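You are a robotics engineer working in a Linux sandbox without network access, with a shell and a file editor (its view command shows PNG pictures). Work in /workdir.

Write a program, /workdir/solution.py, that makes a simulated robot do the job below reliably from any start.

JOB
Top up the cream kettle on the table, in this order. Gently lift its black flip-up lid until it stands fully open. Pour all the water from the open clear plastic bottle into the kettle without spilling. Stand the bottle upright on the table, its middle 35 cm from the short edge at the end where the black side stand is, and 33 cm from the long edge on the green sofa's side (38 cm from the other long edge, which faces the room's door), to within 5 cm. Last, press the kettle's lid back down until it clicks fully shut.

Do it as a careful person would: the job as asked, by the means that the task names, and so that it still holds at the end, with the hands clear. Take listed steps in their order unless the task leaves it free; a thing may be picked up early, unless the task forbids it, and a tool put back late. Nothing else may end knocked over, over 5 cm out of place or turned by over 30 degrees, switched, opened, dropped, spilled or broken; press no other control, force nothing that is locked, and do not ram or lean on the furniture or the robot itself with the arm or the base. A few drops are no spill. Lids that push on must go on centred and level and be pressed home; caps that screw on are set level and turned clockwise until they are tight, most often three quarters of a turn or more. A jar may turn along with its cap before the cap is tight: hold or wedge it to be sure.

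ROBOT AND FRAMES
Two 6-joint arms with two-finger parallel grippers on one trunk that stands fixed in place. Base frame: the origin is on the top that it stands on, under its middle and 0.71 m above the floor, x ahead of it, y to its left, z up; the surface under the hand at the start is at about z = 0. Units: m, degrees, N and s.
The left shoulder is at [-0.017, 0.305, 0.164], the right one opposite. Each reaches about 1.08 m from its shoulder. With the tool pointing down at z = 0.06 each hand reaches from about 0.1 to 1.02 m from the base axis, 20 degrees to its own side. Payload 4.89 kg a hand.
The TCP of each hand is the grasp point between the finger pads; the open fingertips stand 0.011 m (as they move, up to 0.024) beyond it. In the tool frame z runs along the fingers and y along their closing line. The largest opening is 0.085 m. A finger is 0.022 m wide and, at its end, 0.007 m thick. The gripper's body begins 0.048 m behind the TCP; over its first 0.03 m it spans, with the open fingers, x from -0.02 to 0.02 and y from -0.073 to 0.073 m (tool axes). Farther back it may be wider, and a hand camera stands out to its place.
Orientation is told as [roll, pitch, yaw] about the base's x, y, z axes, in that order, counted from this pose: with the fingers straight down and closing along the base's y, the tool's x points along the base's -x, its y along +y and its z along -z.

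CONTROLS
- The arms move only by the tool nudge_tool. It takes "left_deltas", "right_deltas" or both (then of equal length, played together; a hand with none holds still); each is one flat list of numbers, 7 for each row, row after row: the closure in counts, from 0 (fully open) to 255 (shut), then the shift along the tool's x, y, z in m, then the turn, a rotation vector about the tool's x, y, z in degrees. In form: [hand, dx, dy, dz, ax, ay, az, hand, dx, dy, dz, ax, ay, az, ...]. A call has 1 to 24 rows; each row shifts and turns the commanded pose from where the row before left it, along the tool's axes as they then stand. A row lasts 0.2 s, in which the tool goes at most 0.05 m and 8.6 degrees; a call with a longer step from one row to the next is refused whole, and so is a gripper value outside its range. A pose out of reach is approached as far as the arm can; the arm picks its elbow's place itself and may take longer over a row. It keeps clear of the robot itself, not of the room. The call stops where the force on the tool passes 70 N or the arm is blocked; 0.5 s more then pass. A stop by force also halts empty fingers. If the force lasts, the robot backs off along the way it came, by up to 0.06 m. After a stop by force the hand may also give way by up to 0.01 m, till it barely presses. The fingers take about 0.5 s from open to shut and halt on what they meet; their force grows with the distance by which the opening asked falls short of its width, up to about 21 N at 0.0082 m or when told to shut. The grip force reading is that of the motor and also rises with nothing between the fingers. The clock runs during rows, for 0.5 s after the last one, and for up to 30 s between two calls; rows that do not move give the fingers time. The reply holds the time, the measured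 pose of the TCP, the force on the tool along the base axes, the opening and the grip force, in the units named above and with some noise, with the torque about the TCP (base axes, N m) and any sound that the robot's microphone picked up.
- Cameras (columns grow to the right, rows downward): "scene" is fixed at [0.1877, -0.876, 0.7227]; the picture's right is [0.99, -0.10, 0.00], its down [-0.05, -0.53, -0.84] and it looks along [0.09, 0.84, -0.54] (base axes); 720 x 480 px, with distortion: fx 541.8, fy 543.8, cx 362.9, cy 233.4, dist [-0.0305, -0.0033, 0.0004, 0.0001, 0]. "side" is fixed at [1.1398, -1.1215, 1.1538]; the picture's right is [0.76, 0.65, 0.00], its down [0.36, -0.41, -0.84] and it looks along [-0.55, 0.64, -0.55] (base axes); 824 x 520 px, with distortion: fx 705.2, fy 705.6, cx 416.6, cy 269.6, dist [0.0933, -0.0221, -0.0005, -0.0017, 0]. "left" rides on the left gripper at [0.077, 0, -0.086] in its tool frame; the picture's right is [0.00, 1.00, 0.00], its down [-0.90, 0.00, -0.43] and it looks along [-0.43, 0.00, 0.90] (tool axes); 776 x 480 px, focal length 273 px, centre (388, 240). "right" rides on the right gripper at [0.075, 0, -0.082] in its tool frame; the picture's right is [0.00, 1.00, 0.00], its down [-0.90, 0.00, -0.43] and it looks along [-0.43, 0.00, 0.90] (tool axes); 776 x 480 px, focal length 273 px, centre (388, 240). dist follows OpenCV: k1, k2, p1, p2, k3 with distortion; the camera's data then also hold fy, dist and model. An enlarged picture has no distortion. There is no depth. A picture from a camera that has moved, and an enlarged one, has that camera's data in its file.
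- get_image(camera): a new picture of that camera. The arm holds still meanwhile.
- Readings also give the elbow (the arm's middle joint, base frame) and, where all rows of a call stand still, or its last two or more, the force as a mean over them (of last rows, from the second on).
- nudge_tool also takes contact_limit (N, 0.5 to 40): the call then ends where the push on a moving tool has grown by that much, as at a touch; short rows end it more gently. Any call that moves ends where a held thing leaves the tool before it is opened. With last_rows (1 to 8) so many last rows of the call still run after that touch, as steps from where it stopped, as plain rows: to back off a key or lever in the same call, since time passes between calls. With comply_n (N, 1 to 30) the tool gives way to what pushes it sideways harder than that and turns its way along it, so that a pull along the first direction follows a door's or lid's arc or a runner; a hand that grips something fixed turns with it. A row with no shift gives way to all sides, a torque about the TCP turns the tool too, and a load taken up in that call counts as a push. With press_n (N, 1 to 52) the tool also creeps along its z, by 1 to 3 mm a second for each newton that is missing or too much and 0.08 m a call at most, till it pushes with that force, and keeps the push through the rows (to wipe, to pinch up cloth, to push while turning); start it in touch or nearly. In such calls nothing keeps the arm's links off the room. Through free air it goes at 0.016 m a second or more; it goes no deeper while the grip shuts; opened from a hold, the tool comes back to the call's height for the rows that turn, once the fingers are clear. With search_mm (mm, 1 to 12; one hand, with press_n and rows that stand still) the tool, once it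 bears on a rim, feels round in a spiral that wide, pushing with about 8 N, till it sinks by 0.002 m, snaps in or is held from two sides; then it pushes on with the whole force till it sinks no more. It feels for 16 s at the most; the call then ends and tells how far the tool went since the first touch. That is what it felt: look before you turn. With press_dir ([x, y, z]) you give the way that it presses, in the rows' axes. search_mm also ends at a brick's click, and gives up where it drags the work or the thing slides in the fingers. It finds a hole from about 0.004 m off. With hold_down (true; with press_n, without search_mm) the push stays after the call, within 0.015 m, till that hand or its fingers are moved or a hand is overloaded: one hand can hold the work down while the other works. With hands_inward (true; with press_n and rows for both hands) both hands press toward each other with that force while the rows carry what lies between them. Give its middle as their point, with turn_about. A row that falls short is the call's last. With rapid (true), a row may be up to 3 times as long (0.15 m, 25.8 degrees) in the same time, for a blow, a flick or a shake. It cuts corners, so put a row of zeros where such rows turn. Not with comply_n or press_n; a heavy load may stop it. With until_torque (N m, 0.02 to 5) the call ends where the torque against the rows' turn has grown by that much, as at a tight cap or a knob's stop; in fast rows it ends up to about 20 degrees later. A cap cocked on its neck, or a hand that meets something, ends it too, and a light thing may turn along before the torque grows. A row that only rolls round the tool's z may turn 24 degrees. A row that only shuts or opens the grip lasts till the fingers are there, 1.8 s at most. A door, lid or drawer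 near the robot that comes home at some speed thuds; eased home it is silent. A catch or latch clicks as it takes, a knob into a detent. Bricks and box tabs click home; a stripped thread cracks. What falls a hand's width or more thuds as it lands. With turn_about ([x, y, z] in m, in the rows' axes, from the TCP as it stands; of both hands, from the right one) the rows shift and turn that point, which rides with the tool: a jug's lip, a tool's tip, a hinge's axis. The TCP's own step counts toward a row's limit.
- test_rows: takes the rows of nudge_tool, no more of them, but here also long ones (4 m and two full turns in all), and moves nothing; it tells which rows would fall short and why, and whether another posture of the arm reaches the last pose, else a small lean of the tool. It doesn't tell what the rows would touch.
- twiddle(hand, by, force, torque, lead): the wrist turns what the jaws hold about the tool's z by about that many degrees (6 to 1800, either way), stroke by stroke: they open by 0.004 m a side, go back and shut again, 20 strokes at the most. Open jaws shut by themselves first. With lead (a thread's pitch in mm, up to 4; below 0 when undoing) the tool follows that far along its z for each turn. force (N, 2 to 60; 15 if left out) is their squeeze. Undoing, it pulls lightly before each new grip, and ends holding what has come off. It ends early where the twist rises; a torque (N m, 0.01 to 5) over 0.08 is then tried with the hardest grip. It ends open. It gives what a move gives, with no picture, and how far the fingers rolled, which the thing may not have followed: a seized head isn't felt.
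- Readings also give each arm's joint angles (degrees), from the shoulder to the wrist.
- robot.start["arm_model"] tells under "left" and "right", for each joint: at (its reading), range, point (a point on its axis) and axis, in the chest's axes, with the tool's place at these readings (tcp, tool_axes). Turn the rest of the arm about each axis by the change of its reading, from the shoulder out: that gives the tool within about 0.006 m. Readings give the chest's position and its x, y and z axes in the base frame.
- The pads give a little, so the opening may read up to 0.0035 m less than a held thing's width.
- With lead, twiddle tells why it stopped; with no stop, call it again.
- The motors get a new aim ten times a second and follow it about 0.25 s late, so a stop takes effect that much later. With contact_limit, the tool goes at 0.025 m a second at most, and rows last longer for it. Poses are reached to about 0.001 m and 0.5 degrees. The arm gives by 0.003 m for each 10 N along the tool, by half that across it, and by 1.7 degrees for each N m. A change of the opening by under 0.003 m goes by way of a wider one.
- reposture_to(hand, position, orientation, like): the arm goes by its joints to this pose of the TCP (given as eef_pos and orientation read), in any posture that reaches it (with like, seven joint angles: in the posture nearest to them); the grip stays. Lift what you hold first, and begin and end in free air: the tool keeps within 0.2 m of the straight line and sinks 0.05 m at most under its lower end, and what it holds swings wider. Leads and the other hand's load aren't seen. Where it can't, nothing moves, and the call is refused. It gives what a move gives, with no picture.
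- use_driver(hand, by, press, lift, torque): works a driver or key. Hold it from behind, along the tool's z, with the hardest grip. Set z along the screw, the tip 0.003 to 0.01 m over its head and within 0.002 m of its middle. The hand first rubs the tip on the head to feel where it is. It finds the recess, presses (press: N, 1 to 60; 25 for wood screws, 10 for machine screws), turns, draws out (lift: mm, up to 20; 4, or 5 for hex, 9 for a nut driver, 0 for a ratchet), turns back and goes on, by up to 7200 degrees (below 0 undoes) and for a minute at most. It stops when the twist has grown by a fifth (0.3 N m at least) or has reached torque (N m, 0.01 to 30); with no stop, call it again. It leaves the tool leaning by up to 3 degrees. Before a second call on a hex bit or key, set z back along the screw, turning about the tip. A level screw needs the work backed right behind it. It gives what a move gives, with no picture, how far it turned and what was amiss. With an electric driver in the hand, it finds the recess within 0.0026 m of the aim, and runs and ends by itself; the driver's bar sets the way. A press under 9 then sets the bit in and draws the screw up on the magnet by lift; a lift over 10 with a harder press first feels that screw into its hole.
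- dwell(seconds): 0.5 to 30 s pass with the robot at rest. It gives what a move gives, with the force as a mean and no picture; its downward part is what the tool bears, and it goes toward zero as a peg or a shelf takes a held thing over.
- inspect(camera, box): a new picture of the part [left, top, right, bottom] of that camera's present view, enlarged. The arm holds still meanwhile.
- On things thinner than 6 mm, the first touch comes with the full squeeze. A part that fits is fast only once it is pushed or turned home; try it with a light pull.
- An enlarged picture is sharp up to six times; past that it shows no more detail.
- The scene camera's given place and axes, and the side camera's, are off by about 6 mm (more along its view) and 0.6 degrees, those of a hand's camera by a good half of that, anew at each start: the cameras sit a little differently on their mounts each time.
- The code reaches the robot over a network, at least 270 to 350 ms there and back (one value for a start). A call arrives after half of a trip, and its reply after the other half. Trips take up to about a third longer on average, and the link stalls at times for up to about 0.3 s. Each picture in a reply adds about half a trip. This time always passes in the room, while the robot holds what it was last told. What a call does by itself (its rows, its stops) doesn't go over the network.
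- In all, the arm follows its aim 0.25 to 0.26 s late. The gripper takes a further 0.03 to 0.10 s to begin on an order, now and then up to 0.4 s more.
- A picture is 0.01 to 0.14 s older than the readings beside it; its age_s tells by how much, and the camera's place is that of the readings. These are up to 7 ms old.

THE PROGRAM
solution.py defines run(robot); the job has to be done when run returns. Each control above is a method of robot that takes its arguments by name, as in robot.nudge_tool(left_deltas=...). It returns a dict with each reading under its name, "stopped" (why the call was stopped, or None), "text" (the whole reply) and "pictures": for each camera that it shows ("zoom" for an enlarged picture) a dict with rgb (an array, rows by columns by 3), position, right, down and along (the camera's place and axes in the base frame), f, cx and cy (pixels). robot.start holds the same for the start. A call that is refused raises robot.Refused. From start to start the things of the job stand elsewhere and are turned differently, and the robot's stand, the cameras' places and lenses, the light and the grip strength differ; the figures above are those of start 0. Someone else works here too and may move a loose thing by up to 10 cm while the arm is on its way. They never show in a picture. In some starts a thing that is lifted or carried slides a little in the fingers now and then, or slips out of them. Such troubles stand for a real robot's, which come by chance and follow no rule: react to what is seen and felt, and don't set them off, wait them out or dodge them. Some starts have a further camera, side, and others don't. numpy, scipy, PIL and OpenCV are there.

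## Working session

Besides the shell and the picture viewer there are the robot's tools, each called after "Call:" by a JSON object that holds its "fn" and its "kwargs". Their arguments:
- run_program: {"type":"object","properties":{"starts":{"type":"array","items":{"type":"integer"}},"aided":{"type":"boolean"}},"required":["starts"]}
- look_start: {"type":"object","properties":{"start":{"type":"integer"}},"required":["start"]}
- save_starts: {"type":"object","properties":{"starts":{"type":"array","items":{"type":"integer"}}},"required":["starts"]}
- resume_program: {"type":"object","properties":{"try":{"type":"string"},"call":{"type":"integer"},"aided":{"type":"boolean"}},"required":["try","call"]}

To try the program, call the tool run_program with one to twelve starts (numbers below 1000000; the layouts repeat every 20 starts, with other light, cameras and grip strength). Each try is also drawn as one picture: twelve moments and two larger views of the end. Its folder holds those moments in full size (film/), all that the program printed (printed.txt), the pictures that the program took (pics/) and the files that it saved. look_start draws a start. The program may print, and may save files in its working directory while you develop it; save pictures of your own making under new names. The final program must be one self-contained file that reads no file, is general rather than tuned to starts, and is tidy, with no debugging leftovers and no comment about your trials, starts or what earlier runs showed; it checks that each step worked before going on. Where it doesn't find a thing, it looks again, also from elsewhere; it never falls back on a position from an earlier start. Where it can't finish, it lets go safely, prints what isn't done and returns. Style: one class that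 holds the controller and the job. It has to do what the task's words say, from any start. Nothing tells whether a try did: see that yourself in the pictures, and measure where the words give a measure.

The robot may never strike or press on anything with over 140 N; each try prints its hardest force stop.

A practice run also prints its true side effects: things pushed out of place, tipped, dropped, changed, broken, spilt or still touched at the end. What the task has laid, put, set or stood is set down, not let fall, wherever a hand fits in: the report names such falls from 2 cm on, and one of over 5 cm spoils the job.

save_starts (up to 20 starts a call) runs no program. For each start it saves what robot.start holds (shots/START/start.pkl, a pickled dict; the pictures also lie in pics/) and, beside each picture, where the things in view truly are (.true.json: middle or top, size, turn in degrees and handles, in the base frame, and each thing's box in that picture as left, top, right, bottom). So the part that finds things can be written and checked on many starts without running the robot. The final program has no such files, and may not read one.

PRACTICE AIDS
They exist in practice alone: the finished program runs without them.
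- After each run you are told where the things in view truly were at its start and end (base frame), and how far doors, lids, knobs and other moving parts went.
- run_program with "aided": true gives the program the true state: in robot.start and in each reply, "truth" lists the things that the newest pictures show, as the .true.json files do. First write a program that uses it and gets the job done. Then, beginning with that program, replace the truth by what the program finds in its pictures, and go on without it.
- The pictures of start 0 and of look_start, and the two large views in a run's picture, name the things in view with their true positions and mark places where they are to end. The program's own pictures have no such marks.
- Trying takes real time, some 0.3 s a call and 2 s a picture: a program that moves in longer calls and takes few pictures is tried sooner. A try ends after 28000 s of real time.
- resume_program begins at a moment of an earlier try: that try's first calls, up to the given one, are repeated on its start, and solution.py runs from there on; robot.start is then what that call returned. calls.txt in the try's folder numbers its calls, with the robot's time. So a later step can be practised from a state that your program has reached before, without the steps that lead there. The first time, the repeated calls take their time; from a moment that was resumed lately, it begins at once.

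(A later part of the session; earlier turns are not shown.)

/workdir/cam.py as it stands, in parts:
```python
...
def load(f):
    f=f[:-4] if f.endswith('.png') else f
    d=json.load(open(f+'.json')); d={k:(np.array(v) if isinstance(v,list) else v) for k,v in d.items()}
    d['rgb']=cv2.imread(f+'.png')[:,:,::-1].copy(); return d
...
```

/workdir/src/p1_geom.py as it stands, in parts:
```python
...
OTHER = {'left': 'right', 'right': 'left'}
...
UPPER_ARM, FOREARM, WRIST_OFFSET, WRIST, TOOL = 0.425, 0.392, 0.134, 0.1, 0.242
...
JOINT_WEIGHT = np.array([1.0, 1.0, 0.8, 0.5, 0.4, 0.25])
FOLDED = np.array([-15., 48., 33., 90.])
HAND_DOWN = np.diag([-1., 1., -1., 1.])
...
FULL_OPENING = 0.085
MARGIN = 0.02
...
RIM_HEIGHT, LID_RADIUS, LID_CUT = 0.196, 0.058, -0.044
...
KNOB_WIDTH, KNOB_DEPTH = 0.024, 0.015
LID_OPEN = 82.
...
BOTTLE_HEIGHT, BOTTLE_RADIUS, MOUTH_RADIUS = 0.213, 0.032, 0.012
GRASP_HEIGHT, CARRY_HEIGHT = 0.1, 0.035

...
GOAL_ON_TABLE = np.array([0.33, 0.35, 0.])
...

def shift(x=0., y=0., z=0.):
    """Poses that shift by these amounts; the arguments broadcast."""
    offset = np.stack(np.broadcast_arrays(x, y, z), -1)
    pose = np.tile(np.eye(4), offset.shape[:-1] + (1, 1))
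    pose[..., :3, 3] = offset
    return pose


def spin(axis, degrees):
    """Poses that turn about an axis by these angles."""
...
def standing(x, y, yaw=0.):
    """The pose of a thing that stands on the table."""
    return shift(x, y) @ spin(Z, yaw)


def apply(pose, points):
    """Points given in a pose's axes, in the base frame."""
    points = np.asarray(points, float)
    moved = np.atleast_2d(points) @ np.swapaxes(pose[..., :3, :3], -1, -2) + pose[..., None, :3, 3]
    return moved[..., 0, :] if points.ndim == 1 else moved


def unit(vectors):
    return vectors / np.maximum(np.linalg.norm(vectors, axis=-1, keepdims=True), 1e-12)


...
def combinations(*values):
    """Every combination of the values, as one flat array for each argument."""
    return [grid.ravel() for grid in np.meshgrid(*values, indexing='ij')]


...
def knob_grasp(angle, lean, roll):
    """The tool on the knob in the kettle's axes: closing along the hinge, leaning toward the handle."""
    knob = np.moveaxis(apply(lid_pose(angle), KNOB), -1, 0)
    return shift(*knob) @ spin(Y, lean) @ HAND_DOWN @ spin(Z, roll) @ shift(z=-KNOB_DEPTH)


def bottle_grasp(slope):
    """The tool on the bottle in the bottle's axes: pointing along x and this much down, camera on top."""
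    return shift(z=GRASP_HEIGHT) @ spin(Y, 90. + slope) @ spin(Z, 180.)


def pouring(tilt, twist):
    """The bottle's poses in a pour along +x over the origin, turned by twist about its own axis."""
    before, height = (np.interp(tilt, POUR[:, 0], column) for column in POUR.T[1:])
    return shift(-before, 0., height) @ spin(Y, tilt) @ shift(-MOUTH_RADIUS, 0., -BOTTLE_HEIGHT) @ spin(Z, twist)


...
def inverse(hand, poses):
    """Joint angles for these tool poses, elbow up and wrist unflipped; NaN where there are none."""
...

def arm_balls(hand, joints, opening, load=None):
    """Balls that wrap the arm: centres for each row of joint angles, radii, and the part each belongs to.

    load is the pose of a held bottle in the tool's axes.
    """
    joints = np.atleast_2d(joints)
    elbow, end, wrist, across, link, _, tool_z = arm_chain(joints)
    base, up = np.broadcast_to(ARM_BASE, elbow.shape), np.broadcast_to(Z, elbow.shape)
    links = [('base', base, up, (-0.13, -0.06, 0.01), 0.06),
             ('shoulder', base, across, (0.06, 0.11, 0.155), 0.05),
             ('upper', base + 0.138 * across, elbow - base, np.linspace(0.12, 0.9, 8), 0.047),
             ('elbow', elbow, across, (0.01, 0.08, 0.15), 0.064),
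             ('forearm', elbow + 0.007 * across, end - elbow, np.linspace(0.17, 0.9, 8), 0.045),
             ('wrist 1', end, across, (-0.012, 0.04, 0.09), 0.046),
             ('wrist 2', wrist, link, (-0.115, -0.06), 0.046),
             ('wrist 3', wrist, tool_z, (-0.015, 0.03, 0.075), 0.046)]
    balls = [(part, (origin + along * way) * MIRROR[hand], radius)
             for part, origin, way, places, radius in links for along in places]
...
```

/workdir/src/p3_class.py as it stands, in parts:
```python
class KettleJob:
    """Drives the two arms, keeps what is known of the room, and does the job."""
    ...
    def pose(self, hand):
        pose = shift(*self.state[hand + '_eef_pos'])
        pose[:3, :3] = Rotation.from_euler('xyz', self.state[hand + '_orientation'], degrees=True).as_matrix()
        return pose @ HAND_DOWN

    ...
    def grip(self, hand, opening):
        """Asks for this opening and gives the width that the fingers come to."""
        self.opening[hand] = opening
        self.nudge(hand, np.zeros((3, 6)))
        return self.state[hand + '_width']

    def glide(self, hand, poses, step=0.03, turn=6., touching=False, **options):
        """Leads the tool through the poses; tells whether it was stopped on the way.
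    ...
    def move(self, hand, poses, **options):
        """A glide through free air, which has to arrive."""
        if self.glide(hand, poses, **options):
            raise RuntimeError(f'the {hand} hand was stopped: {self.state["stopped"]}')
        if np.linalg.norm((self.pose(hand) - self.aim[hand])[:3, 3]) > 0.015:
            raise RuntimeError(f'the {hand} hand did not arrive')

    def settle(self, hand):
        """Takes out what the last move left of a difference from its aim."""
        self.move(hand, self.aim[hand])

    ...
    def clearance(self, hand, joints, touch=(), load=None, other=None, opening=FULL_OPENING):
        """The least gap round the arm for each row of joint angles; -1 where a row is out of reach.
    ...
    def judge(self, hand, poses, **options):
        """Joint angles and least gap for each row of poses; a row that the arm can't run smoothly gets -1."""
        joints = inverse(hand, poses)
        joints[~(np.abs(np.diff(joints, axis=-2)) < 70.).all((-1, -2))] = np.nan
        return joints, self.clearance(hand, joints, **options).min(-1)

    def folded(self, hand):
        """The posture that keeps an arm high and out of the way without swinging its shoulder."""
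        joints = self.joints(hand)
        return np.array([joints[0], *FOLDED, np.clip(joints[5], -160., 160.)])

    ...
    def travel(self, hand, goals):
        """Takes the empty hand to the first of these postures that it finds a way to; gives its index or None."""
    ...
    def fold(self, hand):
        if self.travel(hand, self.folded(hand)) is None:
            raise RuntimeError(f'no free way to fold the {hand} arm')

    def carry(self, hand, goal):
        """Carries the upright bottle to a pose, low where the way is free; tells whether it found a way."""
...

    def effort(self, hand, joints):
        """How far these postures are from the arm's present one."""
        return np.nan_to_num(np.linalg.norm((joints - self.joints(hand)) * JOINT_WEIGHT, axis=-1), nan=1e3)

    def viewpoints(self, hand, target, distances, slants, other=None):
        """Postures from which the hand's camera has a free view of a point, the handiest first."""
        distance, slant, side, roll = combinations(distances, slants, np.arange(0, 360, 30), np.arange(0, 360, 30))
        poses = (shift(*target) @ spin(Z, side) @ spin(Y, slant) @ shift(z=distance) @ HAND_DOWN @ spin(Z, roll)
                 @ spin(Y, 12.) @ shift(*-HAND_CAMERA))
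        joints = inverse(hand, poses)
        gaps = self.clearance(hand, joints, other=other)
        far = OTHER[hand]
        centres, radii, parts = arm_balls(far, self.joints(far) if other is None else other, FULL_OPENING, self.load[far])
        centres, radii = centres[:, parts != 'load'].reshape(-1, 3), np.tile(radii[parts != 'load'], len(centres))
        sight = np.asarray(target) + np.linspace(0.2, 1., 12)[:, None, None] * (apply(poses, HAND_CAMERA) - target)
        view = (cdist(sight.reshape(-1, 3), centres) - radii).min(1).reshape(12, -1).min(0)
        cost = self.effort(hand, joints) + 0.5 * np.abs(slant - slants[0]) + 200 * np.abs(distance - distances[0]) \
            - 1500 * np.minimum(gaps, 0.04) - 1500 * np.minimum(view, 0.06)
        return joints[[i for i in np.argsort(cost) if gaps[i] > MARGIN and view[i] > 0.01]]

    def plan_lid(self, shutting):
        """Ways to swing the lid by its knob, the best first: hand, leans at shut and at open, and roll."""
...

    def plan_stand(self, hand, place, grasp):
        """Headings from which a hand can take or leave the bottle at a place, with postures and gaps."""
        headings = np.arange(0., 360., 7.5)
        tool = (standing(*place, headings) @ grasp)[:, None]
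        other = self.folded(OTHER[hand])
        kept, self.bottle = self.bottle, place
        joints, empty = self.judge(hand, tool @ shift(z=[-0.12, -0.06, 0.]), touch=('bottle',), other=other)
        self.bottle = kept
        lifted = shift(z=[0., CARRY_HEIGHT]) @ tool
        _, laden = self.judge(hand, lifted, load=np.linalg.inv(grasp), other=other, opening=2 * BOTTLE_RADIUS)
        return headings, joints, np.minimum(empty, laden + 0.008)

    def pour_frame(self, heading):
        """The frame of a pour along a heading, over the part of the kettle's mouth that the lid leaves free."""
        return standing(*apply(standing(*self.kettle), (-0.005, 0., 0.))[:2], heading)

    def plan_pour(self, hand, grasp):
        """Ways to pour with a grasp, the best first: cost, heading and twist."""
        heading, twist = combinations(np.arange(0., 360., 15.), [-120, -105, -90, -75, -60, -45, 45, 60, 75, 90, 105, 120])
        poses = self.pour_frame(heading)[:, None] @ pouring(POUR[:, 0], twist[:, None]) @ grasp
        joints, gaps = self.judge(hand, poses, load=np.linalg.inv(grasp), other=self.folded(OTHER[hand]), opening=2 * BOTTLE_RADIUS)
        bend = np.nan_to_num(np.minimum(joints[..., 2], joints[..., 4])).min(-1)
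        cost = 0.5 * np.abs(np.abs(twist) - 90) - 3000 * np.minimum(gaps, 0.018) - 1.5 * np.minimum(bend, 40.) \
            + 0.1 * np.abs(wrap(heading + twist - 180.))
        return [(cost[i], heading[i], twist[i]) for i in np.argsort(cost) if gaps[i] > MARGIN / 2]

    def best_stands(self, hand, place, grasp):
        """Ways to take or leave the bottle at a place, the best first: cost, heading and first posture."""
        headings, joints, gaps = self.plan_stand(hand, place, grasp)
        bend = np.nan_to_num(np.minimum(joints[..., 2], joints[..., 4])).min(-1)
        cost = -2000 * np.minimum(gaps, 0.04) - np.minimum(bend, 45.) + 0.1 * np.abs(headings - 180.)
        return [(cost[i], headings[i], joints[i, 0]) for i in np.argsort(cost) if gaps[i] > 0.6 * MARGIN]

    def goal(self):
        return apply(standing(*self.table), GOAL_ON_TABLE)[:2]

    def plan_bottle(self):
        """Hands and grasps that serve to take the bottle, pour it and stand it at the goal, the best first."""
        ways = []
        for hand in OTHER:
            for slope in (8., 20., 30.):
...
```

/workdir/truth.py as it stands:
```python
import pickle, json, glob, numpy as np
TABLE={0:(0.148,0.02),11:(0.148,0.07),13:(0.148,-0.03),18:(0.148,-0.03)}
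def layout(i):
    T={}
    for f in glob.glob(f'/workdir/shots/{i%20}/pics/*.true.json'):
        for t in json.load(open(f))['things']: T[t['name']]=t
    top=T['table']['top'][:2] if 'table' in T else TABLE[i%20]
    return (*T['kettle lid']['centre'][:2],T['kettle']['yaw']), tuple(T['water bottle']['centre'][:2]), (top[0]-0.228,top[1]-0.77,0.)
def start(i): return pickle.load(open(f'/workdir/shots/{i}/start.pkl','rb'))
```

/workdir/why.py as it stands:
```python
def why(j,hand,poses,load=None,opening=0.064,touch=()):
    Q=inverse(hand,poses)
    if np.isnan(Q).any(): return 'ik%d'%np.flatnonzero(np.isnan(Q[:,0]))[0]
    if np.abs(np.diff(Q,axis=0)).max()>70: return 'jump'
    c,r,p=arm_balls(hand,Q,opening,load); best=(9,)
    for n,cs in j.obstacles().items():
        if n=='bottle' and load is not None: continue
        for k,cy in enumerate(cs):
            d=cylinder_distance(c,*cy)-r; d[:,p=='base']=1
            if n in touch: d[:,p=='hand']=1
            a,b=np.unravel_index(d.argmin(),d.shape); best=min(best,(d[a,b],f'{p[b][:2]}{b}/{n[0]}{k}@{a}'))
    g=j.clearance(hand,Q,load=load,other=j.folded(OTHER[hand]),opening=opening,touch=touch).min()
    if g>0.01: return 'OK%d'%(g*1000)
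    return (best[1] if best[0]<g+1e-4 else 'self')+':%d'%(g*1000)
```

```bash
cd /workdir; cat > t.py <<'E'
import time, types,sys
from truth import *
exec(open('src/p1_geom.py').read()+open('src/p3_class.py').read()+open('why.py').read())
POUR = np.array([[0, 0.140, 0.33], [20, 0.095, 0.315], [40, 0.050, 0.295], [55, 0.024, 0.278],
                 [70, 0.020, 0.256], [80, 0.020, 0.243], [90, 0.020, 0.232], [105, 0.018, 0.222],
                 [122, 0.016, 0.218]])
def grasp(h,slope,roll): return shift(z=h) @ spin(Y, 90. + slope) @ spin(Z, 180.+roll)@shift(z=-0.004)
G=[(0.1,5,0),(0.08,10,0),(0.1,22,0),(0.08,22,0),(0.1,22,180),(0.1,32,180),(0.085,28,180)]
print(G)
for i in range(20):
    j=KettleJob(types.SimpleNamespace(start=start(i))); j.kettle,j.bottle,j.table=layout(i); j.lid=82
    print(str(i).ljust(2),end=' ')
    for hand in('right','left'):
        for g in G:
            g=grasp(*g)
            heading, twist = combinations(np.arange(0., 360., 15.), np.arange(-135,136,15))
            poses = j.pour_frame(heading)[:, None] @ pouring(POUR[:, 0], twist[:, None]) @ g
            joints, gaps = j.judge(hand, poses, load=np.linalg.inv(g), other=j.folded(OTHER[hand]), opening=2 * BOTTLE_RADIUS)
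            print(f'{len(j.best_stands(hand,j.bottle,g))}/{(gaps>0.012).sum()}/{len(j.best_stands(hand,j.goal(),g))}'.ljust(9),end='')
        print('|',end='')
    print()
E
python3 t.py
```

```text
[(0.1, 5, 0), (0.08, 10, 0), (0.1, 22, 0), (0.08, 22, 0), (0.1, 22, 180), (0.1, 32, 180), (0.085, 28, 180)]
0  27/4/17  27/12/17 26/5/18  26/14/18 17/0/6   24/3/10  18/0/9   |0/12/0   0/17/0   10/9/5   10/15/5  10/9/5   10/7/6   10/12/6  |
1  11/10/11 12/18/12 27/7/12  27/15/12 19/9/2   24/8/8   21/20/5  |0/0/0    1/2/0    9/1/0    9/2/0    9/3/0    9/1/0    9/4/0    |
2  10/0/19  12/0/20  26/0/21  27/0/21  19/0/4   26/0/14  24/0/9   |3/5/0    4/7/0    11/4/6   11/6/6   15/8/6   19/10/8  15/18/7  |
3  4/2/6    5/3/6    8/0/6    8/1/6    7/2/4    8/1/6    7/5/6    |0/1/0    1/0/0    11/0/6   11/0/6   11/0/6   12/0/6   12/0/6   |
4  7/5/15   8/7/16   15/3/16  15/8/16  16/3/3   22/2/7   19/8/6   |8/1/3    8/1/3    17/1/6   16/3/4   17/3/6   21/5/7   18/8/6   |
5  10/34/15 10/48/15 22/18/17 22/40/17 20/13/4  30/8/7   26/13/6  |0/8/0    0/12/0   8/5/3    8/15/3   10/7/3   11/4/3   11/11/3  |
6  7/4/17   7/7/17   15/1/18  15/5/18  17/11/6  26/8/10  19/16/8  |1/0/0    2/0/0    12/0/3   12/0/3   17/1/3   19/0/3   18/1/3   |
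7  6/11/12  8/18/12  14/4/14  13/12/14 15/2/5   23/1/8   19/6/7   |5/2/0    6/2/0    16/0/6   16/1/6   23/1/6   25/0/6   24/5/6   |
8  16/68/16 17/86/16 26/47/18 24/76/18 18/2/5   23/0/9   20/6/8   |0/20/0   0/31/0   8/27/1   7/42/1   8/34/1   7/16/1   7/35/1   |
9  10/5/17  11/10/17 19/8/18  19/17/18 17/8/7   23/14/11 18/21/9  |2/6/0    3/11/0   13/4/3   13/11/3  13/9/3   15/4/3   14/16/2  |
10 11/15/15 17/24/17 29/13/17 30/27/17 20/21/5  29/12/12 23/28/9  |2/10/0   2/17/0   9/8/4    9/25/4   10/4/4   13/5/4   10/10/4  |
11 9/2/14   10/4/15  19/2/16  19/7/15  20/4/4   26/5/8   24/5/6   |2/3/0    4/4/0    13/3/4   13/6/4   13/3/4   17/6/5   15/10/4  |
12 5/0/15   11/0/16  29/0/18  30/0/18  21/0/9   32/0/12  28/0/9   |0/6/0    0/11/0   0/2/9    0/7/9    0/0/10   0/0/10   0/0/10   |
13 16/53/17 23/65/17 29/44/18 29/72/18 21/12/9  30/9/12  28/23/9  |0/46/0   0/63/0   8/40/7   8/70/7   11/44/7  13/35/8  12/52/8  |
14 12/22/17 18/39/17 29/39/18 30/64/18 20/57/9  31/40/12 26/64/9  |0/8/0    0/13/0   2/14/1   2/24/0   3/29/2   8/27/6   5/45/4   |
15 2/61/7   3/86/8   9/41/12  8/70/12  13/0/0   20/0/3   15/5/1   |5/29/0   5/36/1   17/24/4  17/44/4  23/31/4  25/20/5  24/38/4  |
16 19/39/14 20/48/14 19/39/17 20/58/16 1/11/4   8/7/7    5/20/6   |0/42/0   1/54/0   2/39/2   2/67/2   2/54/2   4/38/3   3/56/3   |
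17 5/27/16  6/37/15  16/33/18 16/46/17 18/11/5  24/8/8   20/17/7  |2/38/0   2/51/0   13/35/4  13/59/4  15/48/4  19/32/4  17/54/4  |
18 6/26/17  7/39/17  15/35/18 15/52/18 19/8/7   29/5/10  24/23/9  |0/46/0   0/65/0   11/43/2  11/73/2  11/57/2  10/41/3  11/59/2  |
19 21/14/15 25/23/15 24/10/17 24/20/17 11/11/4  17/12/7  14/23/6  |0/0/0    0/1/0    6/0/0    5/1/2    6/0/0    5/0/0    5/0/1    |
```

```bash
cd /workdir; sed -i "s/('shoulder', base, across, (0.06, 0.11, 0.155), 0.05)/('shoulder', base, across, (0.06, 0.11, 0.157), 0.055)/" src/p1_geom.py; cat > t.py <<'E'
import time, types,sys
from truth import *
from scipy.ndimage import maximum_filter
exec(open('src/p1_geom.py').read()+open('src/p3_class.py').read()+open('why.py').read())
POUR = np.array([[0, 0.140, 0.33], [20, 0.095, 0.315], [40, 0.050, 0.295], [55, 0.024, 0.278],
                 [70, 0.020, 0.256], [80, 0.020, 0.243], [90, 0.020, 0.232], [105, 0.018, 0.222],
                 [122, 0.016, 0.218]])
def grasp(h,slope,roll): return shift(z=h) @ spin(Y, 90. + slope) @ spin(Z, 180.+roll)@shift(z=-0.004)
G=[(0.08,10,0),(0.08,24,0),(0.06,24,0),(0.085,28,180)]
rng=np.random.default_rng(1)
L=[layout(i)[0] for i in(2,3,6,11,12)]
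while len(L)<60:
    k=(rng.uniform(0.11,0.3),rng.uniform(-0.2,0.26),rng.uniform(-100,100))
    if np.hypot(k[0]-0.06,abs(k[1])-0.42)>0.255 and np.hypot(k[0]+.02,k[1]+.015)>0.17: L.append(k)
for k in L:
    j=KettleJob(types.SimpleNamespace(start=start(3))); j.kettle,j.bottle,j.table=layout(3); j.lid=82; j.kettle=k
    out=[];best=[]
    for hand in('right','left'):
        for g in G:
            g=grasp(*g)
            heading, twist = combinations(np.arange(0., 360., 15.), np.arange(-165,181,15))
            poses = j.pour_frame(heading)[:, None] @ pouring(POUR[:, 0], twist[:, None]) @ g
            Q=inverse(hand,poses); gaps=j.clearance(hand,Q,load=np.linalg.inv(g), other=[20,*FOLDED,0], opening=2 * BOTTLE_RADIUS).reshape(24,24,-1)
            sm=(np.abs(np.diff(Q,axis=1))<70).all((1,2)).reshape(24,24)
            fixed=np.where(sm,gaps.min(-1),-1); v=gaps[...,0]
            for t in range(1,len(POUR)): v=np.minimum(maximum_filter(v,size=(3,3) if t<4 else (1,3),mode='wrap'),gaps[...,t])
            out.append(f'{(fixed>0.012).sum()}/{(v>0.012).sum()}'.ljust(8)); best.append((fixed>0.012).sum())
    if max(best[0],best[1],best[4],best[5])<6: print(np.round(k,2),*out)
E
time python3 t.py
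```

```text
[ 0.12  0.12 23.  ] 0/10     1/6      0/12     2/17     5/39     4/45     4/56     17/52   
[ 0.18 -0.19 69.  ] 3/20     0/19     1/33     4/28     0/22     0/17     0/24     0/11    
[ 0.19 -0.16 20.  ] 4/45     4/38     5/53     16/60    0/18     2/22     2/19     4/20    
[0.12 0.15 7.63] 0/4      0/1      0/2      0/5      4/35     5/43     4/43     16/50   
[  0.17   0.16 -39.36] 0/18     0/18     0/16     0/13     1/28     1/31     2/41     14/40   
[ 0.15 -0.08 50.07] 4/18     4/37     5/50     7/55     2/15     0/11     0/10     0/8     
[ 0.21 -0.15 24.7 ] 5/39     4/43     5/56     17/75    0/28     2/32     1/33     4/30    
[ 0.15 -0.16 71.05] 2/19     1/17     1/30     5/26     0/14     1/10     1/15     0/3     
[  0.16   0.15 -57.67] 0/12     0/8      0/9      0/3      1/24     0/22     1/40     11/37   
[  0.13   0.09 -23.92] 0/9      0/6      0/6      0/3      0/20     2/41     2/44     14/57   
[ 0.19  0.11 -8.81] 0/22     1/24     1/19     1/20     0/54     1/55     1/67     14/84   
[ 0.17 -0.06 15.34] 0/28     1/51     0/28     4/71     0/16     1/22     1/23     3/27    
[  0.21   0.16 -41.  ] 0/24     0/23     0/23     0/17     3/36     1/37     4/47     18/56   
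[  0.18   0.1  -23.8 ] 0/18     1/13     0/14     1/9      1/32     0/42     0/40     11/69   
real	5m37.493s
user	5m19.203s
sys	0m17.661s
```

```bash
cd /workdir; df -h . | tail -1; python3 - <<'E'
s=open('src/p1_geom.py').read()
a=s.index('POUR = np.array'); b=s.index('def shift')
s=s[:a]+'''POUR = np.array([[0, 0.140, 0.330], [20, 0.095, 0.315], [40, 0.050, 0.295], [55, 0.024, 0.278], [70, 0.020, 0.256],
                 [80, 0.020, 0.243], [90, 0.020, 0.232], [105, 0.018, 0.222], [122, 0.016, 0.218]])
DRY_TILT, LAST_TILT = 55., POUR[-1, 0]


'''+s[b:]
s=s.replace("GRASP_HEIGHT, CARRY_HEIGHT = 0.1, 0.035","GRASP_HEIGHT, GRASP_SLOPES, CARRY_HEIGHT = 0.08, (12., 24.), 0.035")
s=s.replace("return shift(z=GRASP_HEIGHT) @ spin(Y, 90. + slope) @ spin(Z, 180.)","return shift(z=GRASP_HEIGHT) @ spin(Y, 90. + slope) @ spin(Z, 180.) @ shift(z=-0.003)")
open('src/p1_geom.py','w').write(s)
s=open('src/p3_class.py').read()
s=s[:s.index('    def plan_stand')]
s=s.replace('''def effort(self, hand, joints):
        """How far these postures are from the arm's present one."""
        return np.nan_to_num(np.linalg.norm((joints - self.joints(hand)) * JOINT_WEIGHT, axis=-1), nan=1e3)''','''def effort(self, hand, joints, near=None):
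        """How far these postures are from another, by default the arm's present one."""
        change = joints - (self.joints(hand) if near is None else near)
        return np.nan_to_num(np.linalg.norm(change * JOINT_WEIGHT, axis=-1), nan=1e3)''')
s=s.replace("slants, other=None):","slants, near=None, other=None):").replace("cost = self.effort(hand, joints) + 0.5","cost = self.effort(hand, joints, near) + 0.5")
s+='''    def plan_stand(self, hand, place, grasp):
        """Ways to take or leave the bottle at a place, the best first: cost, heading and the posture before it."""
        headings = np.arange(0., 360., 7.5)
        tool = (standing(*place, headings) @ grasp)[:, None]
        other = self.folded(OTHER[hand])
        kept, self.bottle = self.bottle, place
        joints, empty = self.judge(hand, tool @ shift(z=[-0.12, -0.06, 0.]), touch=('bottle',), other=other)
        self.bottle = kept
        _, laden = self.judge(hand, shift(z=[0., CARRY_HEIGHT]) @ tool, load=np.linalg.inv(grasp), other=other)
        gaps = np.minimum(empty, laden + 0.008)
        cost = 2000 * np.maximum(0.035 - gaps, 0.) + stiffness(joints).max(-1) + 0.1 * np.abs(headings - 180.)
        return [(cost[i], headings[i], joints[i, 0]) for i in np.argsort(cost) if gaps[i] > 0.6 * MARGIN]

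    def pour_poses(self, heading, twist, tilt):
        """The bottle's poses in a pour along a heading, over the part of the kettle's mouth that the lid leaves free."""
        return standing(*apply(standing(*self.kettle), (-0.005, 0., 0.))[:2], heading) @ pouring(tilt, twist)

    def pour_path(self, course, tilts):
        """The bottle's poses at these tilts, for a course: a heading and a twist for each row of POUR."""
        return self.pour_poses(*(np.interp(tilts, POUR[:, 0], angles) for angles in course), tilts)

    def plan_pour(self, hand, grasp):
        """Ways to pour with a grasp, the best first: cost and course.

        Heading and twist may change by a notch from one tilt to the next; the heading only before water runs.
        """
        notches = np.arange(0., 360., 15.)
        setting = dict(load=np.linalg.inv(grasp), other=self.folded(OTHER[hand]), opening=2 * BOTTLE_RADIUS)
        joints = inverse(hand, self.pour_poses(notches[:, None, None], notches[:, None], POUR[:, 0]) @ grasp)
        gaps = self.clearance(hand, joints, **setting)
        cost = 1500 * np.maximum(0.018 - gaps, 0.) + 0.3 * stiffness(joints) + 3 * np.cos(np.radians(notches[:, None])) ** 2
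        cost[gaps < 0.55 * MARGIN] = np.inf
        total, choices = cost[..., 0], []
        for level in range(1, len(POUR)):
            steps = [(a, b) for a in (0, -1, 1) for b in (0, -1, 1) if a == 0 or POUR[level, 0] <= DRY_TILT]
            totals = []
            for step in steps:
                jump = np.abs(np.roll(joints[:, :, level - 1], step, (0, 1)) - joints[:, :, level]).max(-1)
                totals.append(np.roll(total, step, (0, 1)) + 5 * np.abs(step).sum() + np.where(jump < 60., 0.05 * jump, np.inf))
            total = np.min(totals, 0) + cost[..., level]
            choices.append(np.array(steps)[np.argmin(totals, 0)])
        ways = []
        for end in np.argsort(total, None)[:12]:
            if np.isfinite(total.flat[end]):
                cells = [np.array(np.unravel_index(end, total.shape))]
                for choice in reversed(choices):
                    cells.insert(0, cells[0] - choice[tuple(cells[0] % len(notches))])
                course = 15. * np.transpose(cells)
                if self.judge(hand, self.pour_path(course, np.linspace(0., LAST_TILT, 42)) @ grasp, **setting)[1] > 0.45 * MARGIN:
                    ways.append((total.flat[end], course))
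        return ways

    def choose_grasp(self, places, pours=None):
        """The best hand and slope that serve at all these places, and for pouring if its costs are given; or None."""
        ways = []
        for hand in OTHER:
            for slope in GRASP_SLOPES:
                if pours is None or (hand, slope) in pours:
                    stands = [self.plan_stand(hand, place, bottle_grasp(slope)) for place in places]
                    if all(stands):
                        cost = sum(way[0][0] for way in stands) + (pours[hand, slope] if pours else 0.)
                        ways.append((cost + slope, hand, slope))
        return min(ways)[1:] if ways else None

    def goal(self):
        return apply(standing(*self.table), GOAL_ON_TABLE)[:2]

    def spare_places(self):
        """Places on the table where the bottle could change hands, those between the arms first."""
        places = np.transpose(combinations((0.42, 0.34, 0.5), (-0.1, 0., -0.2, 0.1, -0.3, 0.2)))
        return [place for place in sorted(places, key=lambda place: abs(place[1] + 0.08) + abs(place[0] - 0.42))
                if np.linalg.norm(place - self.kettle[:2]) > 0.22 and place[0] < self.table[0] + 0.63]
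'''
open('src/p3_class.py','w').write(s)
s=open('src/p1_geom.py').read()
s=s.replace('def arm_balls(','''def stiffness(joints):
    """By how many degrees the elbow or the wrist comes too near to straight for easy steering."""
    return np.maximum(42. - np.nan_to_num(np.minimum(joints[..., 2], joints[..., 4])), 0.)


def arm_balls(''')
open('src/p1_geom.py','w').write(s)
E
cat > src/p5_job.py <<'E'

    # ---- The lid

    def knob_pose(self, way, angle):
        _, leans, roll = way
        return standing(*self.kettle) @ knob_grasp(angle, np.interp(angle, (0., LID_OPEN), leans), roll)

    def take_knob(self, shutting):
        """Pinches the lid's knob, looking at it again at each stage of the way; gives the way, or None."""
        for way in self.plan_lid(shutting)[:3]:
            hand = way[0]
            self.fold(OTHER[hand])
            if self.travel(hand, inverse(hand, self.knob_pose(way, self.lid) @ shift(z=-0.09))) is not None:
                break
        else:
            raise RuntimeError('neither hand has a free way to the lid')
        for back in (0.035, 0.):
            expected = self.knob_pose(way, self.lid)
            if not self.see_kettle(hand) or np.linalg.norm((self.knob_pose(way, self.lid) - expected)[:3]) > 0.2 \
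                    or np.linalg.norm((self.knob_pose(way, self.lid) - expected)[:3, 3]) > back / 2 + 0.008:
                self.back_off(hand, 0.09 - 2 * back)
                return None
            if not back:
                self.opening[hand] = 0.05
            self.move(hand, self.knob_pose(way, self.lid) @ shift(z=-back), step=0.012)
        self.settle(hand)
        if abs(self.grip(hand, KNOB_WIDTH - 0.0035) - KNOB_WIDTH) < 0.0022:
            return way
        self.back_off(hand, 0.07)
        return None

    def back_off(self, hand, distance):
        """Opens the fingers and draws the hand back along them."""
        self.grip(hand, FULL_OPENING)
        self.move(hand, self.pose(hand) @ shift(z=-distance), step=0.015)

    def swing_lid(self, way, angles):
        """Leads the pinched knob through these angles, giving way to what pushes across its arc."""
        hand, give, at = way[0], np.zeros(3), self.lid
        for angle in angles:
            path = self.knob_pose(way, np.linspace(at, angle, 8)[1:])
            if self.glide(hand, shift(*give) @ path, step=0.004, turn=3., touching=True):
                return
            at = angle
            self.lid = float(np.clip(angle, 0., LID_OPEN))
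            along = unit((self.knob_pose(way, angle + 1.) - path[-1])[:3, 3])
            force = np.array(self.state[hand + '_force'])
            give = np.clip(give + 0.0002 * (force - (force @ along) * along), -0.006, 0.006)

    def open_lid(self):
        for _ in range(5):
            way = self.take_knob(shutting=False)
            if way:
                self.swing_lid(way, [angle for angle in (8., 22., 36., 50., 64., 76., LID_OPEN + 2.) if angle > self.lid])
                self.back_off(way[0], 0.07)
            if not (way and self.see_kettle(way[0])):
                self.find_kettle()
            if self.lid > LID_OPEN - 4.:
                return
        raise RuntimeError('the lid would not stand open')

    def press_lid(self, way):
        """Presses on the knob with shut fingers; tells whether it then lies as low as on a shut lid."""
        hand = way[0]
        above = standing(*self.kettle) @ knob_grasp(0., way[1][0], way[2])
        self.move(hand, shift(z=0.03) @ above, step=0.012)
        self.grip(hand, 0.)
        self.glide(hand, shift(z=0.008) @ above, step=0.001, contact_limit=8.)
        height = self.pose(hand)[2, 3] - above[2, 3]
        self.move(hand, shift(z=0.09) @ above, step=0.015)
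        self.grip(hand, FULL_OPENING)
        return height < 0.018

    def shut_lid(self):
        self.find_kettle()
        for _ in range(5):
            way = self.take_knob(shutting=True)
            if way:
                self.swing_lid(way, [angle for angle in (68., 54., 40., 26., 12., 4., -1.) if angle < self.lid])
                self.grip(way[0], 0.05)
                if self.press_lid(way) and self.see_kettle(way[0]) and self.lid < 4.:
                    return
            self.find_kettle()
        raise RuntimeError('the lid would not shut')

    # ---- The bottle

    def take_bottle(self, hand, slope):
        """Grips the bottle and lifts it, looking at it again at each stage of the way; tells whether it has it."""
        grasp = bottle_grasp(slope)
        self.fold(OTHER[hand])
        ways = self.plan_stand(hand, self.bottle, grasp)
        if not (ways and self.view_bottle(hand, near=ways[0][2])):
            return False
        ways = self.plan_stand(hand, self.bottle, grasp)
        chosen = self.travel(hand, [way[2] for way in ways]) if ways else None
        if chosen is None:
            return False
        for back in (0.06, 0.):
            expected = self.bottle
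            if not self.see_bottle(hand) or np.linalg.norm(self.bottle - expected) > back / 4 + 0.01:
                if not back:
                    self.back_off(hand, 0.06)
                return False
            self.move(hand, standing(*self.bottle, ways[chosen][1]) @ grasp @ shift(z=-back), step=0.012)
        self.settle(hand)
        self.tare = self.force(hand)
        self.grip(hand, 2 * BOTTLE_RADIUS + 0.008)
        if abs(self.grip(hand, 0.) - 2 * BOTTLE_RADIUS) > 0.008:
            self.back_off(hand, 0.12)
            return False
        self.load[hand], self.bottle = np.linalg.inv(grasp), None
        self.move(hand, shift(z=CARRY_HEIGHT) @ self.aim[hand], step=0.008)
        self.see_load(hand)
        return True

    def weight(self, hand):
        return (self.tare - self.force(hand, 1.5))[2]

    def stand_bottle(self, hand, place):
        """Carries the held bottle to a place and sets it down; tells whether it found a way there."""
        for _, heading, _ in self.plan_stand(hand, place, np.linalg.inv(self.load[hand]))[:6]:
            if self.carry(hand, shift(z=CARRY_HEIGHT) @ standing(*place, heading)):
                break
        else:
            return False
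        self.see_load(hand)
        down = standing(*place, heading) @ np.linalg.inv(self.load[hand])
        self.move(hand, shift(z=0.012) @ down, step=0.006, turn=3.)
        if not self.glide(hand, shift(z=-0.012) @ down, step=0.0012, contact_limit=2.5):
            raise RuntimeError('the bottle did not meet the table')
        self.grip(hand, 2 * BOTTLE_RADIUS + 0.006)
        self.load[hand], self.bottle = None, np.array(place)
        self.back_off(hand, 0.12)
        if not self.see_bottle(hand):
            self.find_bottle()
        return True

    def tilt(self, hand, course, start, end, turn):
        tilts = np.linspace(start, end, int(abs(end - start) / 3) + 2)
        self.move(hand, self.pour_path(course, tilts) @ np.linalg.inv(self.load[hand]), step=0.005 * turn, turn=turn)

    def pour(self, hand):
        """Empties the held bottle into the kettle."""
        watcher = OTHER[hand]
        for _, course in self.plan_pour(hand, np.linalg.inv(self.load[hand])):
            if self.carry(hand, self.pour_path(course, 0.)):
                break
        else:
            raise RuntimeError('no free way to pour')
        self.see_load(hand)
        postures = inverse(hand, self.pour_path(course, POUR[::2, 0]) @ np.linalg.inv(self.load[hand]))
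        self.travel(watcher, self.viewpoints(watcher, (*self.kettle[:2], RIM_HEIGHT), (0.3, 0.4), (20., 35., 50.), other=postures))
        self.see_kettle(watcher)
        self.tilt(hand, course, 0., DRY_TILT, 3.)
        self.see_load(hand)
        self.see_kettle(watcher)
        at = DRY_TILT
        print('weight', self.weight(hand))
        for angle in (65, 70, 75, 80, 85, 90, 95, 100, 105, 110, LAST_TILT):
            self.tilt(hand, course, at, angle, 1.2)
            at = angle
            print(angle, 'weight', self.weight(hand))
            if angle in (80, 90):
                self.picture(watcher)
                self.picture(hand)
        print('weight', self.weight(hand), self.weight(hand))
        self.tilt(hand, course, LAST_TILT, 0., 4.)
        print('weight', self.weight(hand))
        self.fold(watcher)

    def move_bottle(self, place):
        way = self.choose_grasp([self.bottle, place])
        if not (way and self.take_bottle(*way)):
            return self.find_bottle()
        self.stand_bottle(way[0], place)

    def empty_bottle(self):
        for _ in range(6):
            pours = {(hand, slope): ways[0][0] for hand in OTHER for slope in GRASP_SLOPES
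                     if (ways := self.plan_pour(hand, bottle_grasp(slope)))}
            way = self.choose_grasp([self.bottle, self.goal()], pours) or self.choose_grasp([self.bottle], pours)
            print('pours', pours, way)
            if way is None:
                self.move_bottle(next(place for place in self.spare_places()
                                      if self.choose_grasp([place], pours) and self.choose_grasp([self.bottle, place])))
                continue
            origin = self.bottle
            if not self.take_bottle(*way):
                self.find_bottle()
                continue
            self.pour(way[0])
            if not self.stand_bottle(way[0], self.goal()):
                self.stand_bottle(way[0], origin)
            return

    def place_bottle(self):
        for _ in range(5):
            if np.linalg.norm(self.bottle - self.goal()) < 0.025:
                return
            self.move_bottle(self.goal())

    def run(self):
        self.survey()
        self.open_lid()
        self.empty_bottle()
        self.place_bottle()
        self.shut_lid()
        for hand in OTHER:
            self.fold(hand)
E
cat > src/dev_truth.py <<'E'


import pickle, traceback
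class Dev(KettleJob):
    log=[]; T={}; tare=0
    def upd(s):
        t=s.state.get('truth') or []
        t=t['things'] if isinstance(t,dict) and 'things' in t else t
        s.T.update({u['name']:u for u in t} if isinstance(t,list) else t)
    def keep(s,tag,name,p):
        p=dict(p); p['png']=cv2.imencode('.png',p.pop('rgb'))[1]
        s.log.append(dict(tag=tag,cam=name,pic=p,T=dict(s.T),state={k:v for k,v in s.state.items() if k not in('pictures','text','truth')},load=dict(s.load)))
    def picture(s,cam,tag='x'):
        r=s.robot.get_image(camera=cam); s.state={**s.state,**r}; s.upd(); s.keep(tag,cam,r['pictures'][cam])
    def nudge(s,hand,rows,**o):
        r=super().nudge(hand,rows,**o); s.upd(); T=s.T; b=T.get('water bottle',{})
        print(' ',s.state['time_s'],hand[0],len(rows),s.state['stopped'] or '',s.state[hand+'_force'],s.state[hand+'_width'],'lid',T.get('kettle lid',{}).get('now'),'k',T.get('kettle',{}).get('centre'),'b',b.get('centre'),b.get('tilt'),[l for l in s.state['text'].splitlines() if not l.startswith(('left','right','chest','time_s'))] or '')
        return r
    def survey(s):
        s.upd()
        for n,p in s.state['pictures'].items(): s.keep('start',n,p)
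        for hand in OTHER:
            wrist=s.pose(hand)@shift(z=-TOOL)
            for a in(38,28,18):
                path=shift(*wrist[:3,3])@spin(Y,np.linspace(0,a,8))@HAND_DOWN@shift(z=TOOL)
                if s.judge(hand,path)[1]>MARGIN: s.move(hand,path); break
            s.picture(hand,'survey')
        s.setk(); s.setb(); top=s.T['table']['top'] if 'table' in s.T else (0.148,0.02); s.table=(top[0]-0.228,top[1]-0.77,0.)
    def setk(s):
        L=s.T['kettle lid']; yaw=s.T['kettle']['yaw']; s.lid=max(L['now'],0.)
        s.kettle=np.array([*(np.array(L['pivot'][:2])-0.058*np.array([np.cos(np.radians(yaw)),np.sin(np.radians(yaw))])),yaw])
    def setb(s): s.bottle=np.array(s.T['water bottle']['centre'][:2])
    def see_kettle(s,h): s.picture(h,'kettle'); s.setk(); return True
    def see_bottle(s,h): s.picture(h,'bottle'); s.setb(); return True
    def see_load(s,h):
        s.picture(h,'load'); c=s.T['water bottle']['centre']; print('load',np.round(apply(np.linalg.inv(s.pose(h)@s.load[h]),c)-[0,0,.1065],4),s.T['water bottle'])
    def find_kettle(s): s.setk()
    def find_bottle(s): s.setb()
    def view_bottle(s,h,near=None):
        s.travel(h,s.viewpoints(h,(*s.bottle,0.1),(0.34,0.4),(35.,20.,50.),near=near)); return s.see_bottle(h)
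def run(robot):
    j=Dev(robot)
    try: j.run()
    except Exception: traceback.print_exc(file=__import__('sys').stdout)
    pickle.dump(j.log,open('log.pkl','wb'))
E
cat src/p1_geom.py src/p3_class.py src/p5_job.py src/dev_truth.py > solution.py; cat > t.py <<'E'
import time, types
from truth import *
exec(open('solution.py').read())
for i in range(20):
    j=KettleJob(types.SimpleNamespace(start=start(i))); j.kettle,j.bottle,j.table=layout(i); t=time.time(); j.lid=82
    W={(hand, slope): j.plan_pour(hand, bottle_grasp(slope)) for hand in OTHER for slope in GRASP_SLOPES}
    pours={k:v[0][0] for k,v in W.items() if v}
    w=j.choose_grasp([j.bottle,j.goal()],pours) or j.choose_grasp([j.bottle],pours)
    print(i,{k[0][0]+str(int(k[1])):int(v) for k,v in pours.items()},w,round(time.time()-t,1),w and W[w][0][1][:,[0,3,-1]].tolist())
E
python3 t.py
```

```text
/dev/vda        252G  1.5G   80G   2% /
0 {'l12': 5, 'l24': 7, 'r12': 7, 'r24': 9} ('right', 12.0) 3.8 [[285.0, 285.0, 285.0], [270.0, 270.0, 270.0]]
1 {'l12': 34, 'l24': 33, 'r12': 5, 'r24': 8} ('right', 12.0) 3.9 [[15.0, 15.0, 15.0], [270.0, 270.0, 270.0]]
2 {'l12': 25, 'l24': 27, 'r12': 40, 'r24': 37} ('right', 12.0) 2.8 [[90.0, 60.0, 60.0], [90.0, 90.0, 90.0]]
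3 {'l12': 50, 'l24': 45, 'r12': 6, 'r24': 14} ('right', 12.0) 3.0 [[105.0, 105.0, 105.0], [90.0, 90.0, 90.0]]
4 {'l12': 21, 'l24': 24, 'r12': 9, 'r24': 10} ('right', 12.0) 3.6 [[60.0, 60.0, 60.0], [90.0, 90.0, 90.0]]
5 {'l12': 16, 'l24': 15, 'r12': 6, 'r24': 7} ('right', 12.0) 3.8 [[75.0, 75.0, 75.0], [90.0, 90.0, 90.0]]
6 {'l12': 49, 'l24': 50, 'r12': 5, 'r24': 8} ('right', 12.0) 2.9 [[0.0, 0.0, 0.0], [270.0, 270.0, 270.0]]
7 {'l12': 33, 'l24': 34, 'r12': 6, 'r24': 9} ('right', 24.0) 3.1 [[120.0, 120.0, 120.0], [90.0, 90.0, 90.0]]
8 {'l12': 5, 'l24': 6, 'r12': 6, 'r24': 8} ('right', 12.0) 3.0 [[105.0, 105.0, 105.0], [90.0, 90.0, 90.0]]
9 {'l12': 5, 'l24': 8, 'r12': 6, 'r24': 8} ('right', 12.0) 2.9 [[315.0, 315.0, 315.0], [270.0, 270.0, 270.0]]
10 {'l12': 6, 'l24': 8, 'r12': 5, 'r24': 7} ('right', 12.0) 3.6 [[75.0, 75.0, 75.0], [90.0, 90.0, 90.0]]
11 {'l12': 21, 'l24': 17, 'r12': 6, 'r24': 8} ('right', 12.0) 3.6 [[315.0, 315.0, 315.0], [270.0, 270.0, 270.0]]
12 {'l12': 6, 'l24': 10, 'r12': 57, 'r24': 53} ('right', 24.0) 4.0 [[180.0, 195.0, 195.0], [-30.0, -15.0, 15.0]]
13 {'l12': 5, 'l24': 7, 'r12': 6, 'r24': 8} ('right', 12.0) 4.1 [[135.0, 135.0, 135.0], [90.0, 90.0, 90.0]]
14 {'l12': 5, 'l24': 6, 'r12': 5, 'r24': 6} ('right', 12.0) 4.0 [[150.0, 150.0, 150.0], [270.0, 270.0, 270.0]]
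15 {'l12': 5, 'l24': 7, 'r12': 6, 'r24': 8} ('left', 24.0) 3.7 [[255.0, 255.0, 255.0], [285.0, 285.0, 285.0]]
16 {'l12': 5, 'l24': 6, 'r12': 6, 'r24': 8} ('right', 12.0) 4.1 [[300.0, 300.0, 300.0], [270.0, 270.0, 270.0]]
17 {'l12': 6, 'l24': 6, 'r12': 5, 'r24': 7} ('right', 12.0) 4.0 [[345.0, 345.0, 345.0], [270.0, 270.0, 270.0]]
18 {'l12': 5, 'l24': 6, 'r12': 6, 'r24': 8} ('right', 12.0) 4.6 [[315.0, 315.0, 315.0], [270.0, 270.0, 270.0]]
19 {'l12': 40, 'l24': 39, 'r12': 5, 'r24': 8} ('right', 12.0) 4.2 [[30.0, 30.0, 30.0], [270.0, 270.0, 270.0]]
```

Call:
{"fn": "run_program", "kwargs": {"starts": [1], "aided": true}}

```text
start 1: the program ran to its end; ended at 272 s after 115 calls; force stops 0; side effects: none; picture: runs/004_start1/film.png
truly, at the start (base frame, m): kettle lid middle [0.255, -0.073, 0.199], turned to -0.0 degrees (shut 0.0, open 82.0); water bottle middle [0.512, -0.226, 0.107], turned 0.0 degrees; kettle middle [0.276, -0.055, 0.098], turned 42.0 degrees; table top [0.098, 0.02, 0.0], turned 90.0 degrees
truly, at the end (base frame, m): kettle lid middle [0.255, -0.073, 0.199], turned to -0.0 degrees (shut 0.0, open 82.0); water bottle middle [0.202, -0.4, 0.107], turned 16.0 degrees; kettle middle [0.276, -0.055, 0.098], turned 42.0 degrees; table top [0.098, 0.02, 0.0], turned 90.0 degrees
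truly, parts that move: kettle lid turns from 0 (shut) to 82 (open) degrees: -0 at the start, -0 to 82 on the way, -0 at the end; kettle switch turns from 0 (shut) to 14 (open) degrees: -0 at the start, -0 to -0 on the way, 0 at the end
, 0.107] 0 
  219.2 r 20  [-0.6, -0.1, 0.4] 0.0853 lid 81.8 k [0.276, -0.055, 0.098] b [0.202, -0.4, 0.107] 0 
  222.8 l 14  [-0.4, -0.1, -0.4] 0.0853 lid 81.8 k [0.276, -0.055, 0.098] b [0.202, -0.4, 0.107] 0 
  225.8 l 8  [-0.5, 0.2, 0.6] 0.0853 lid 81.8 k [0.276, -0.055, 0.098] b [0.202, -0.4, 0.107] 0 
  228.5 l 7  [0.4, -0.5, 0.2] 0.0504 lid 81.8 k [0.276, -0.055, 0.098] b [0.202, -0.4, 0.107] 0 
  230.2 l 4  [-0.5, -0.3, 0.5] 0.0504 lid 81.8 k [0.276, -0.055, 0.098] b [0.202, -0.4, 0.107] 0 
  231.8 l 3  [-1.0, 1.8, -0.5] 0.0239 lid 81.6 k [0.276, -0.055, 0.098] b [0.202, -0.4, 0.107] 0 
  234.4 l 9  [-0.1, 1.1, 0.2] 0.0239 lid 67.9 k [0.276, -0.055, 0.098] b [0.202, -0.4, 0.107] 0 
  237.1 l 9  [-1.8, 3.7, -0.7] 0.0239 lid 53.8 k [0.276, -0.055, 0.098] b [0.202, -0.4, 0.107] 0 
  239.7 l 9  [-1.0, -0.8, 0.3] 0.0239 lid 40.0 k [0.276, -0.055, 0.098] b [0.202, -0.4, 0.107] 0 
  242.3 l 9  [-0.6, -0.9, 0.7] 0.0239 lid 25.5 k [0.276, -0.055, 0.098] b [0.202, -0.4, 0.107] 0 
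  244.8 l 8  [-0.1, 0.0, -0.3] 0.0239 lid 11.6 k [0.276, -0.055, 0.098] b [0.202, -0.4, 0.107] 0 
  246.8 l 6  [-0.1, 0.5, 0.1] 0.0239 lid 4.7 k [0.276, -0.055, 0.098] b [0.202, -0.4, 0.107] 0 
  248.6 l 5  [3.5, 0.5, -0.1] 0.0239 lid -0.0 k [0.276, -0.055, 0.098] b [0.202, -0.4, 0.107] 0 ['heard: click']
  250.2 l 3  [1.0, -0.3, -0.3] 0.0498 lid -0.0 k [0.276, -0.055, 0.098] b [0.202, -0.4, 0.107] 0 
  252.2 l 6  [0.5, 0.4, 0.3] 0.0498 lid -0.0 k [0.276, -0.055, 0.098] b [0.202, -0.4, 0.107] 0 
  253.9 l 3  [0.0, -0.6, 0.2] 0.0002 lid -0.0 k [0.276, -0.055, 0.098] b [0.202, -0.4, 0.107] 0 
  257.7 l 15  [0.3, -0.1, 0.0] 0.0002 lid -0.0 k [0.276, -0.055, 0.098] b [0.202, -0.4, 0.107] 0 
  261.0 l 15 stopped in row 12 (left hand): the force on the tool changed by as much as was asked; the commanded pose now lies on the row's line, as far along as the tool got [0.0, 1.0, 0.4] 0.0002 lid -0.0 k [0.276, -0.055, 0.098] b [0.202, -0.4, 0.107] 0 ["stopped in row 12 (left hand): the force on the tool changed by as much as was asked; the commanded pose now lies on the row's line, as far along as the tool got"]
  263.6 l 9  [-0.5, 0.1, 1.0] 0.0002 lid -0.0 k [0.276, -0.055, 0.098] b [0.202, -0.4, 0.107] 0 
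  265.6 l 3  [-0.1, 0.6, -0.4] 0.0852 lid -0.0 k [0.276, -0.055, 0.098] b [0.202, -0.4, 0.107] 0 
  270.2 l 15  [-0.1, 0.1, 0.2] 0.0852 lid -0.0 k [0.276, -0.055, 0.098] b [0.202, -0.4, 0.107] 0 
  271.9 r 4  [0.3, 0.4, 0.8] 0.0853 lid -0.0 k [0.276, -0.055, 0.098] b [0.202, -0.4, 0.107] 0
```

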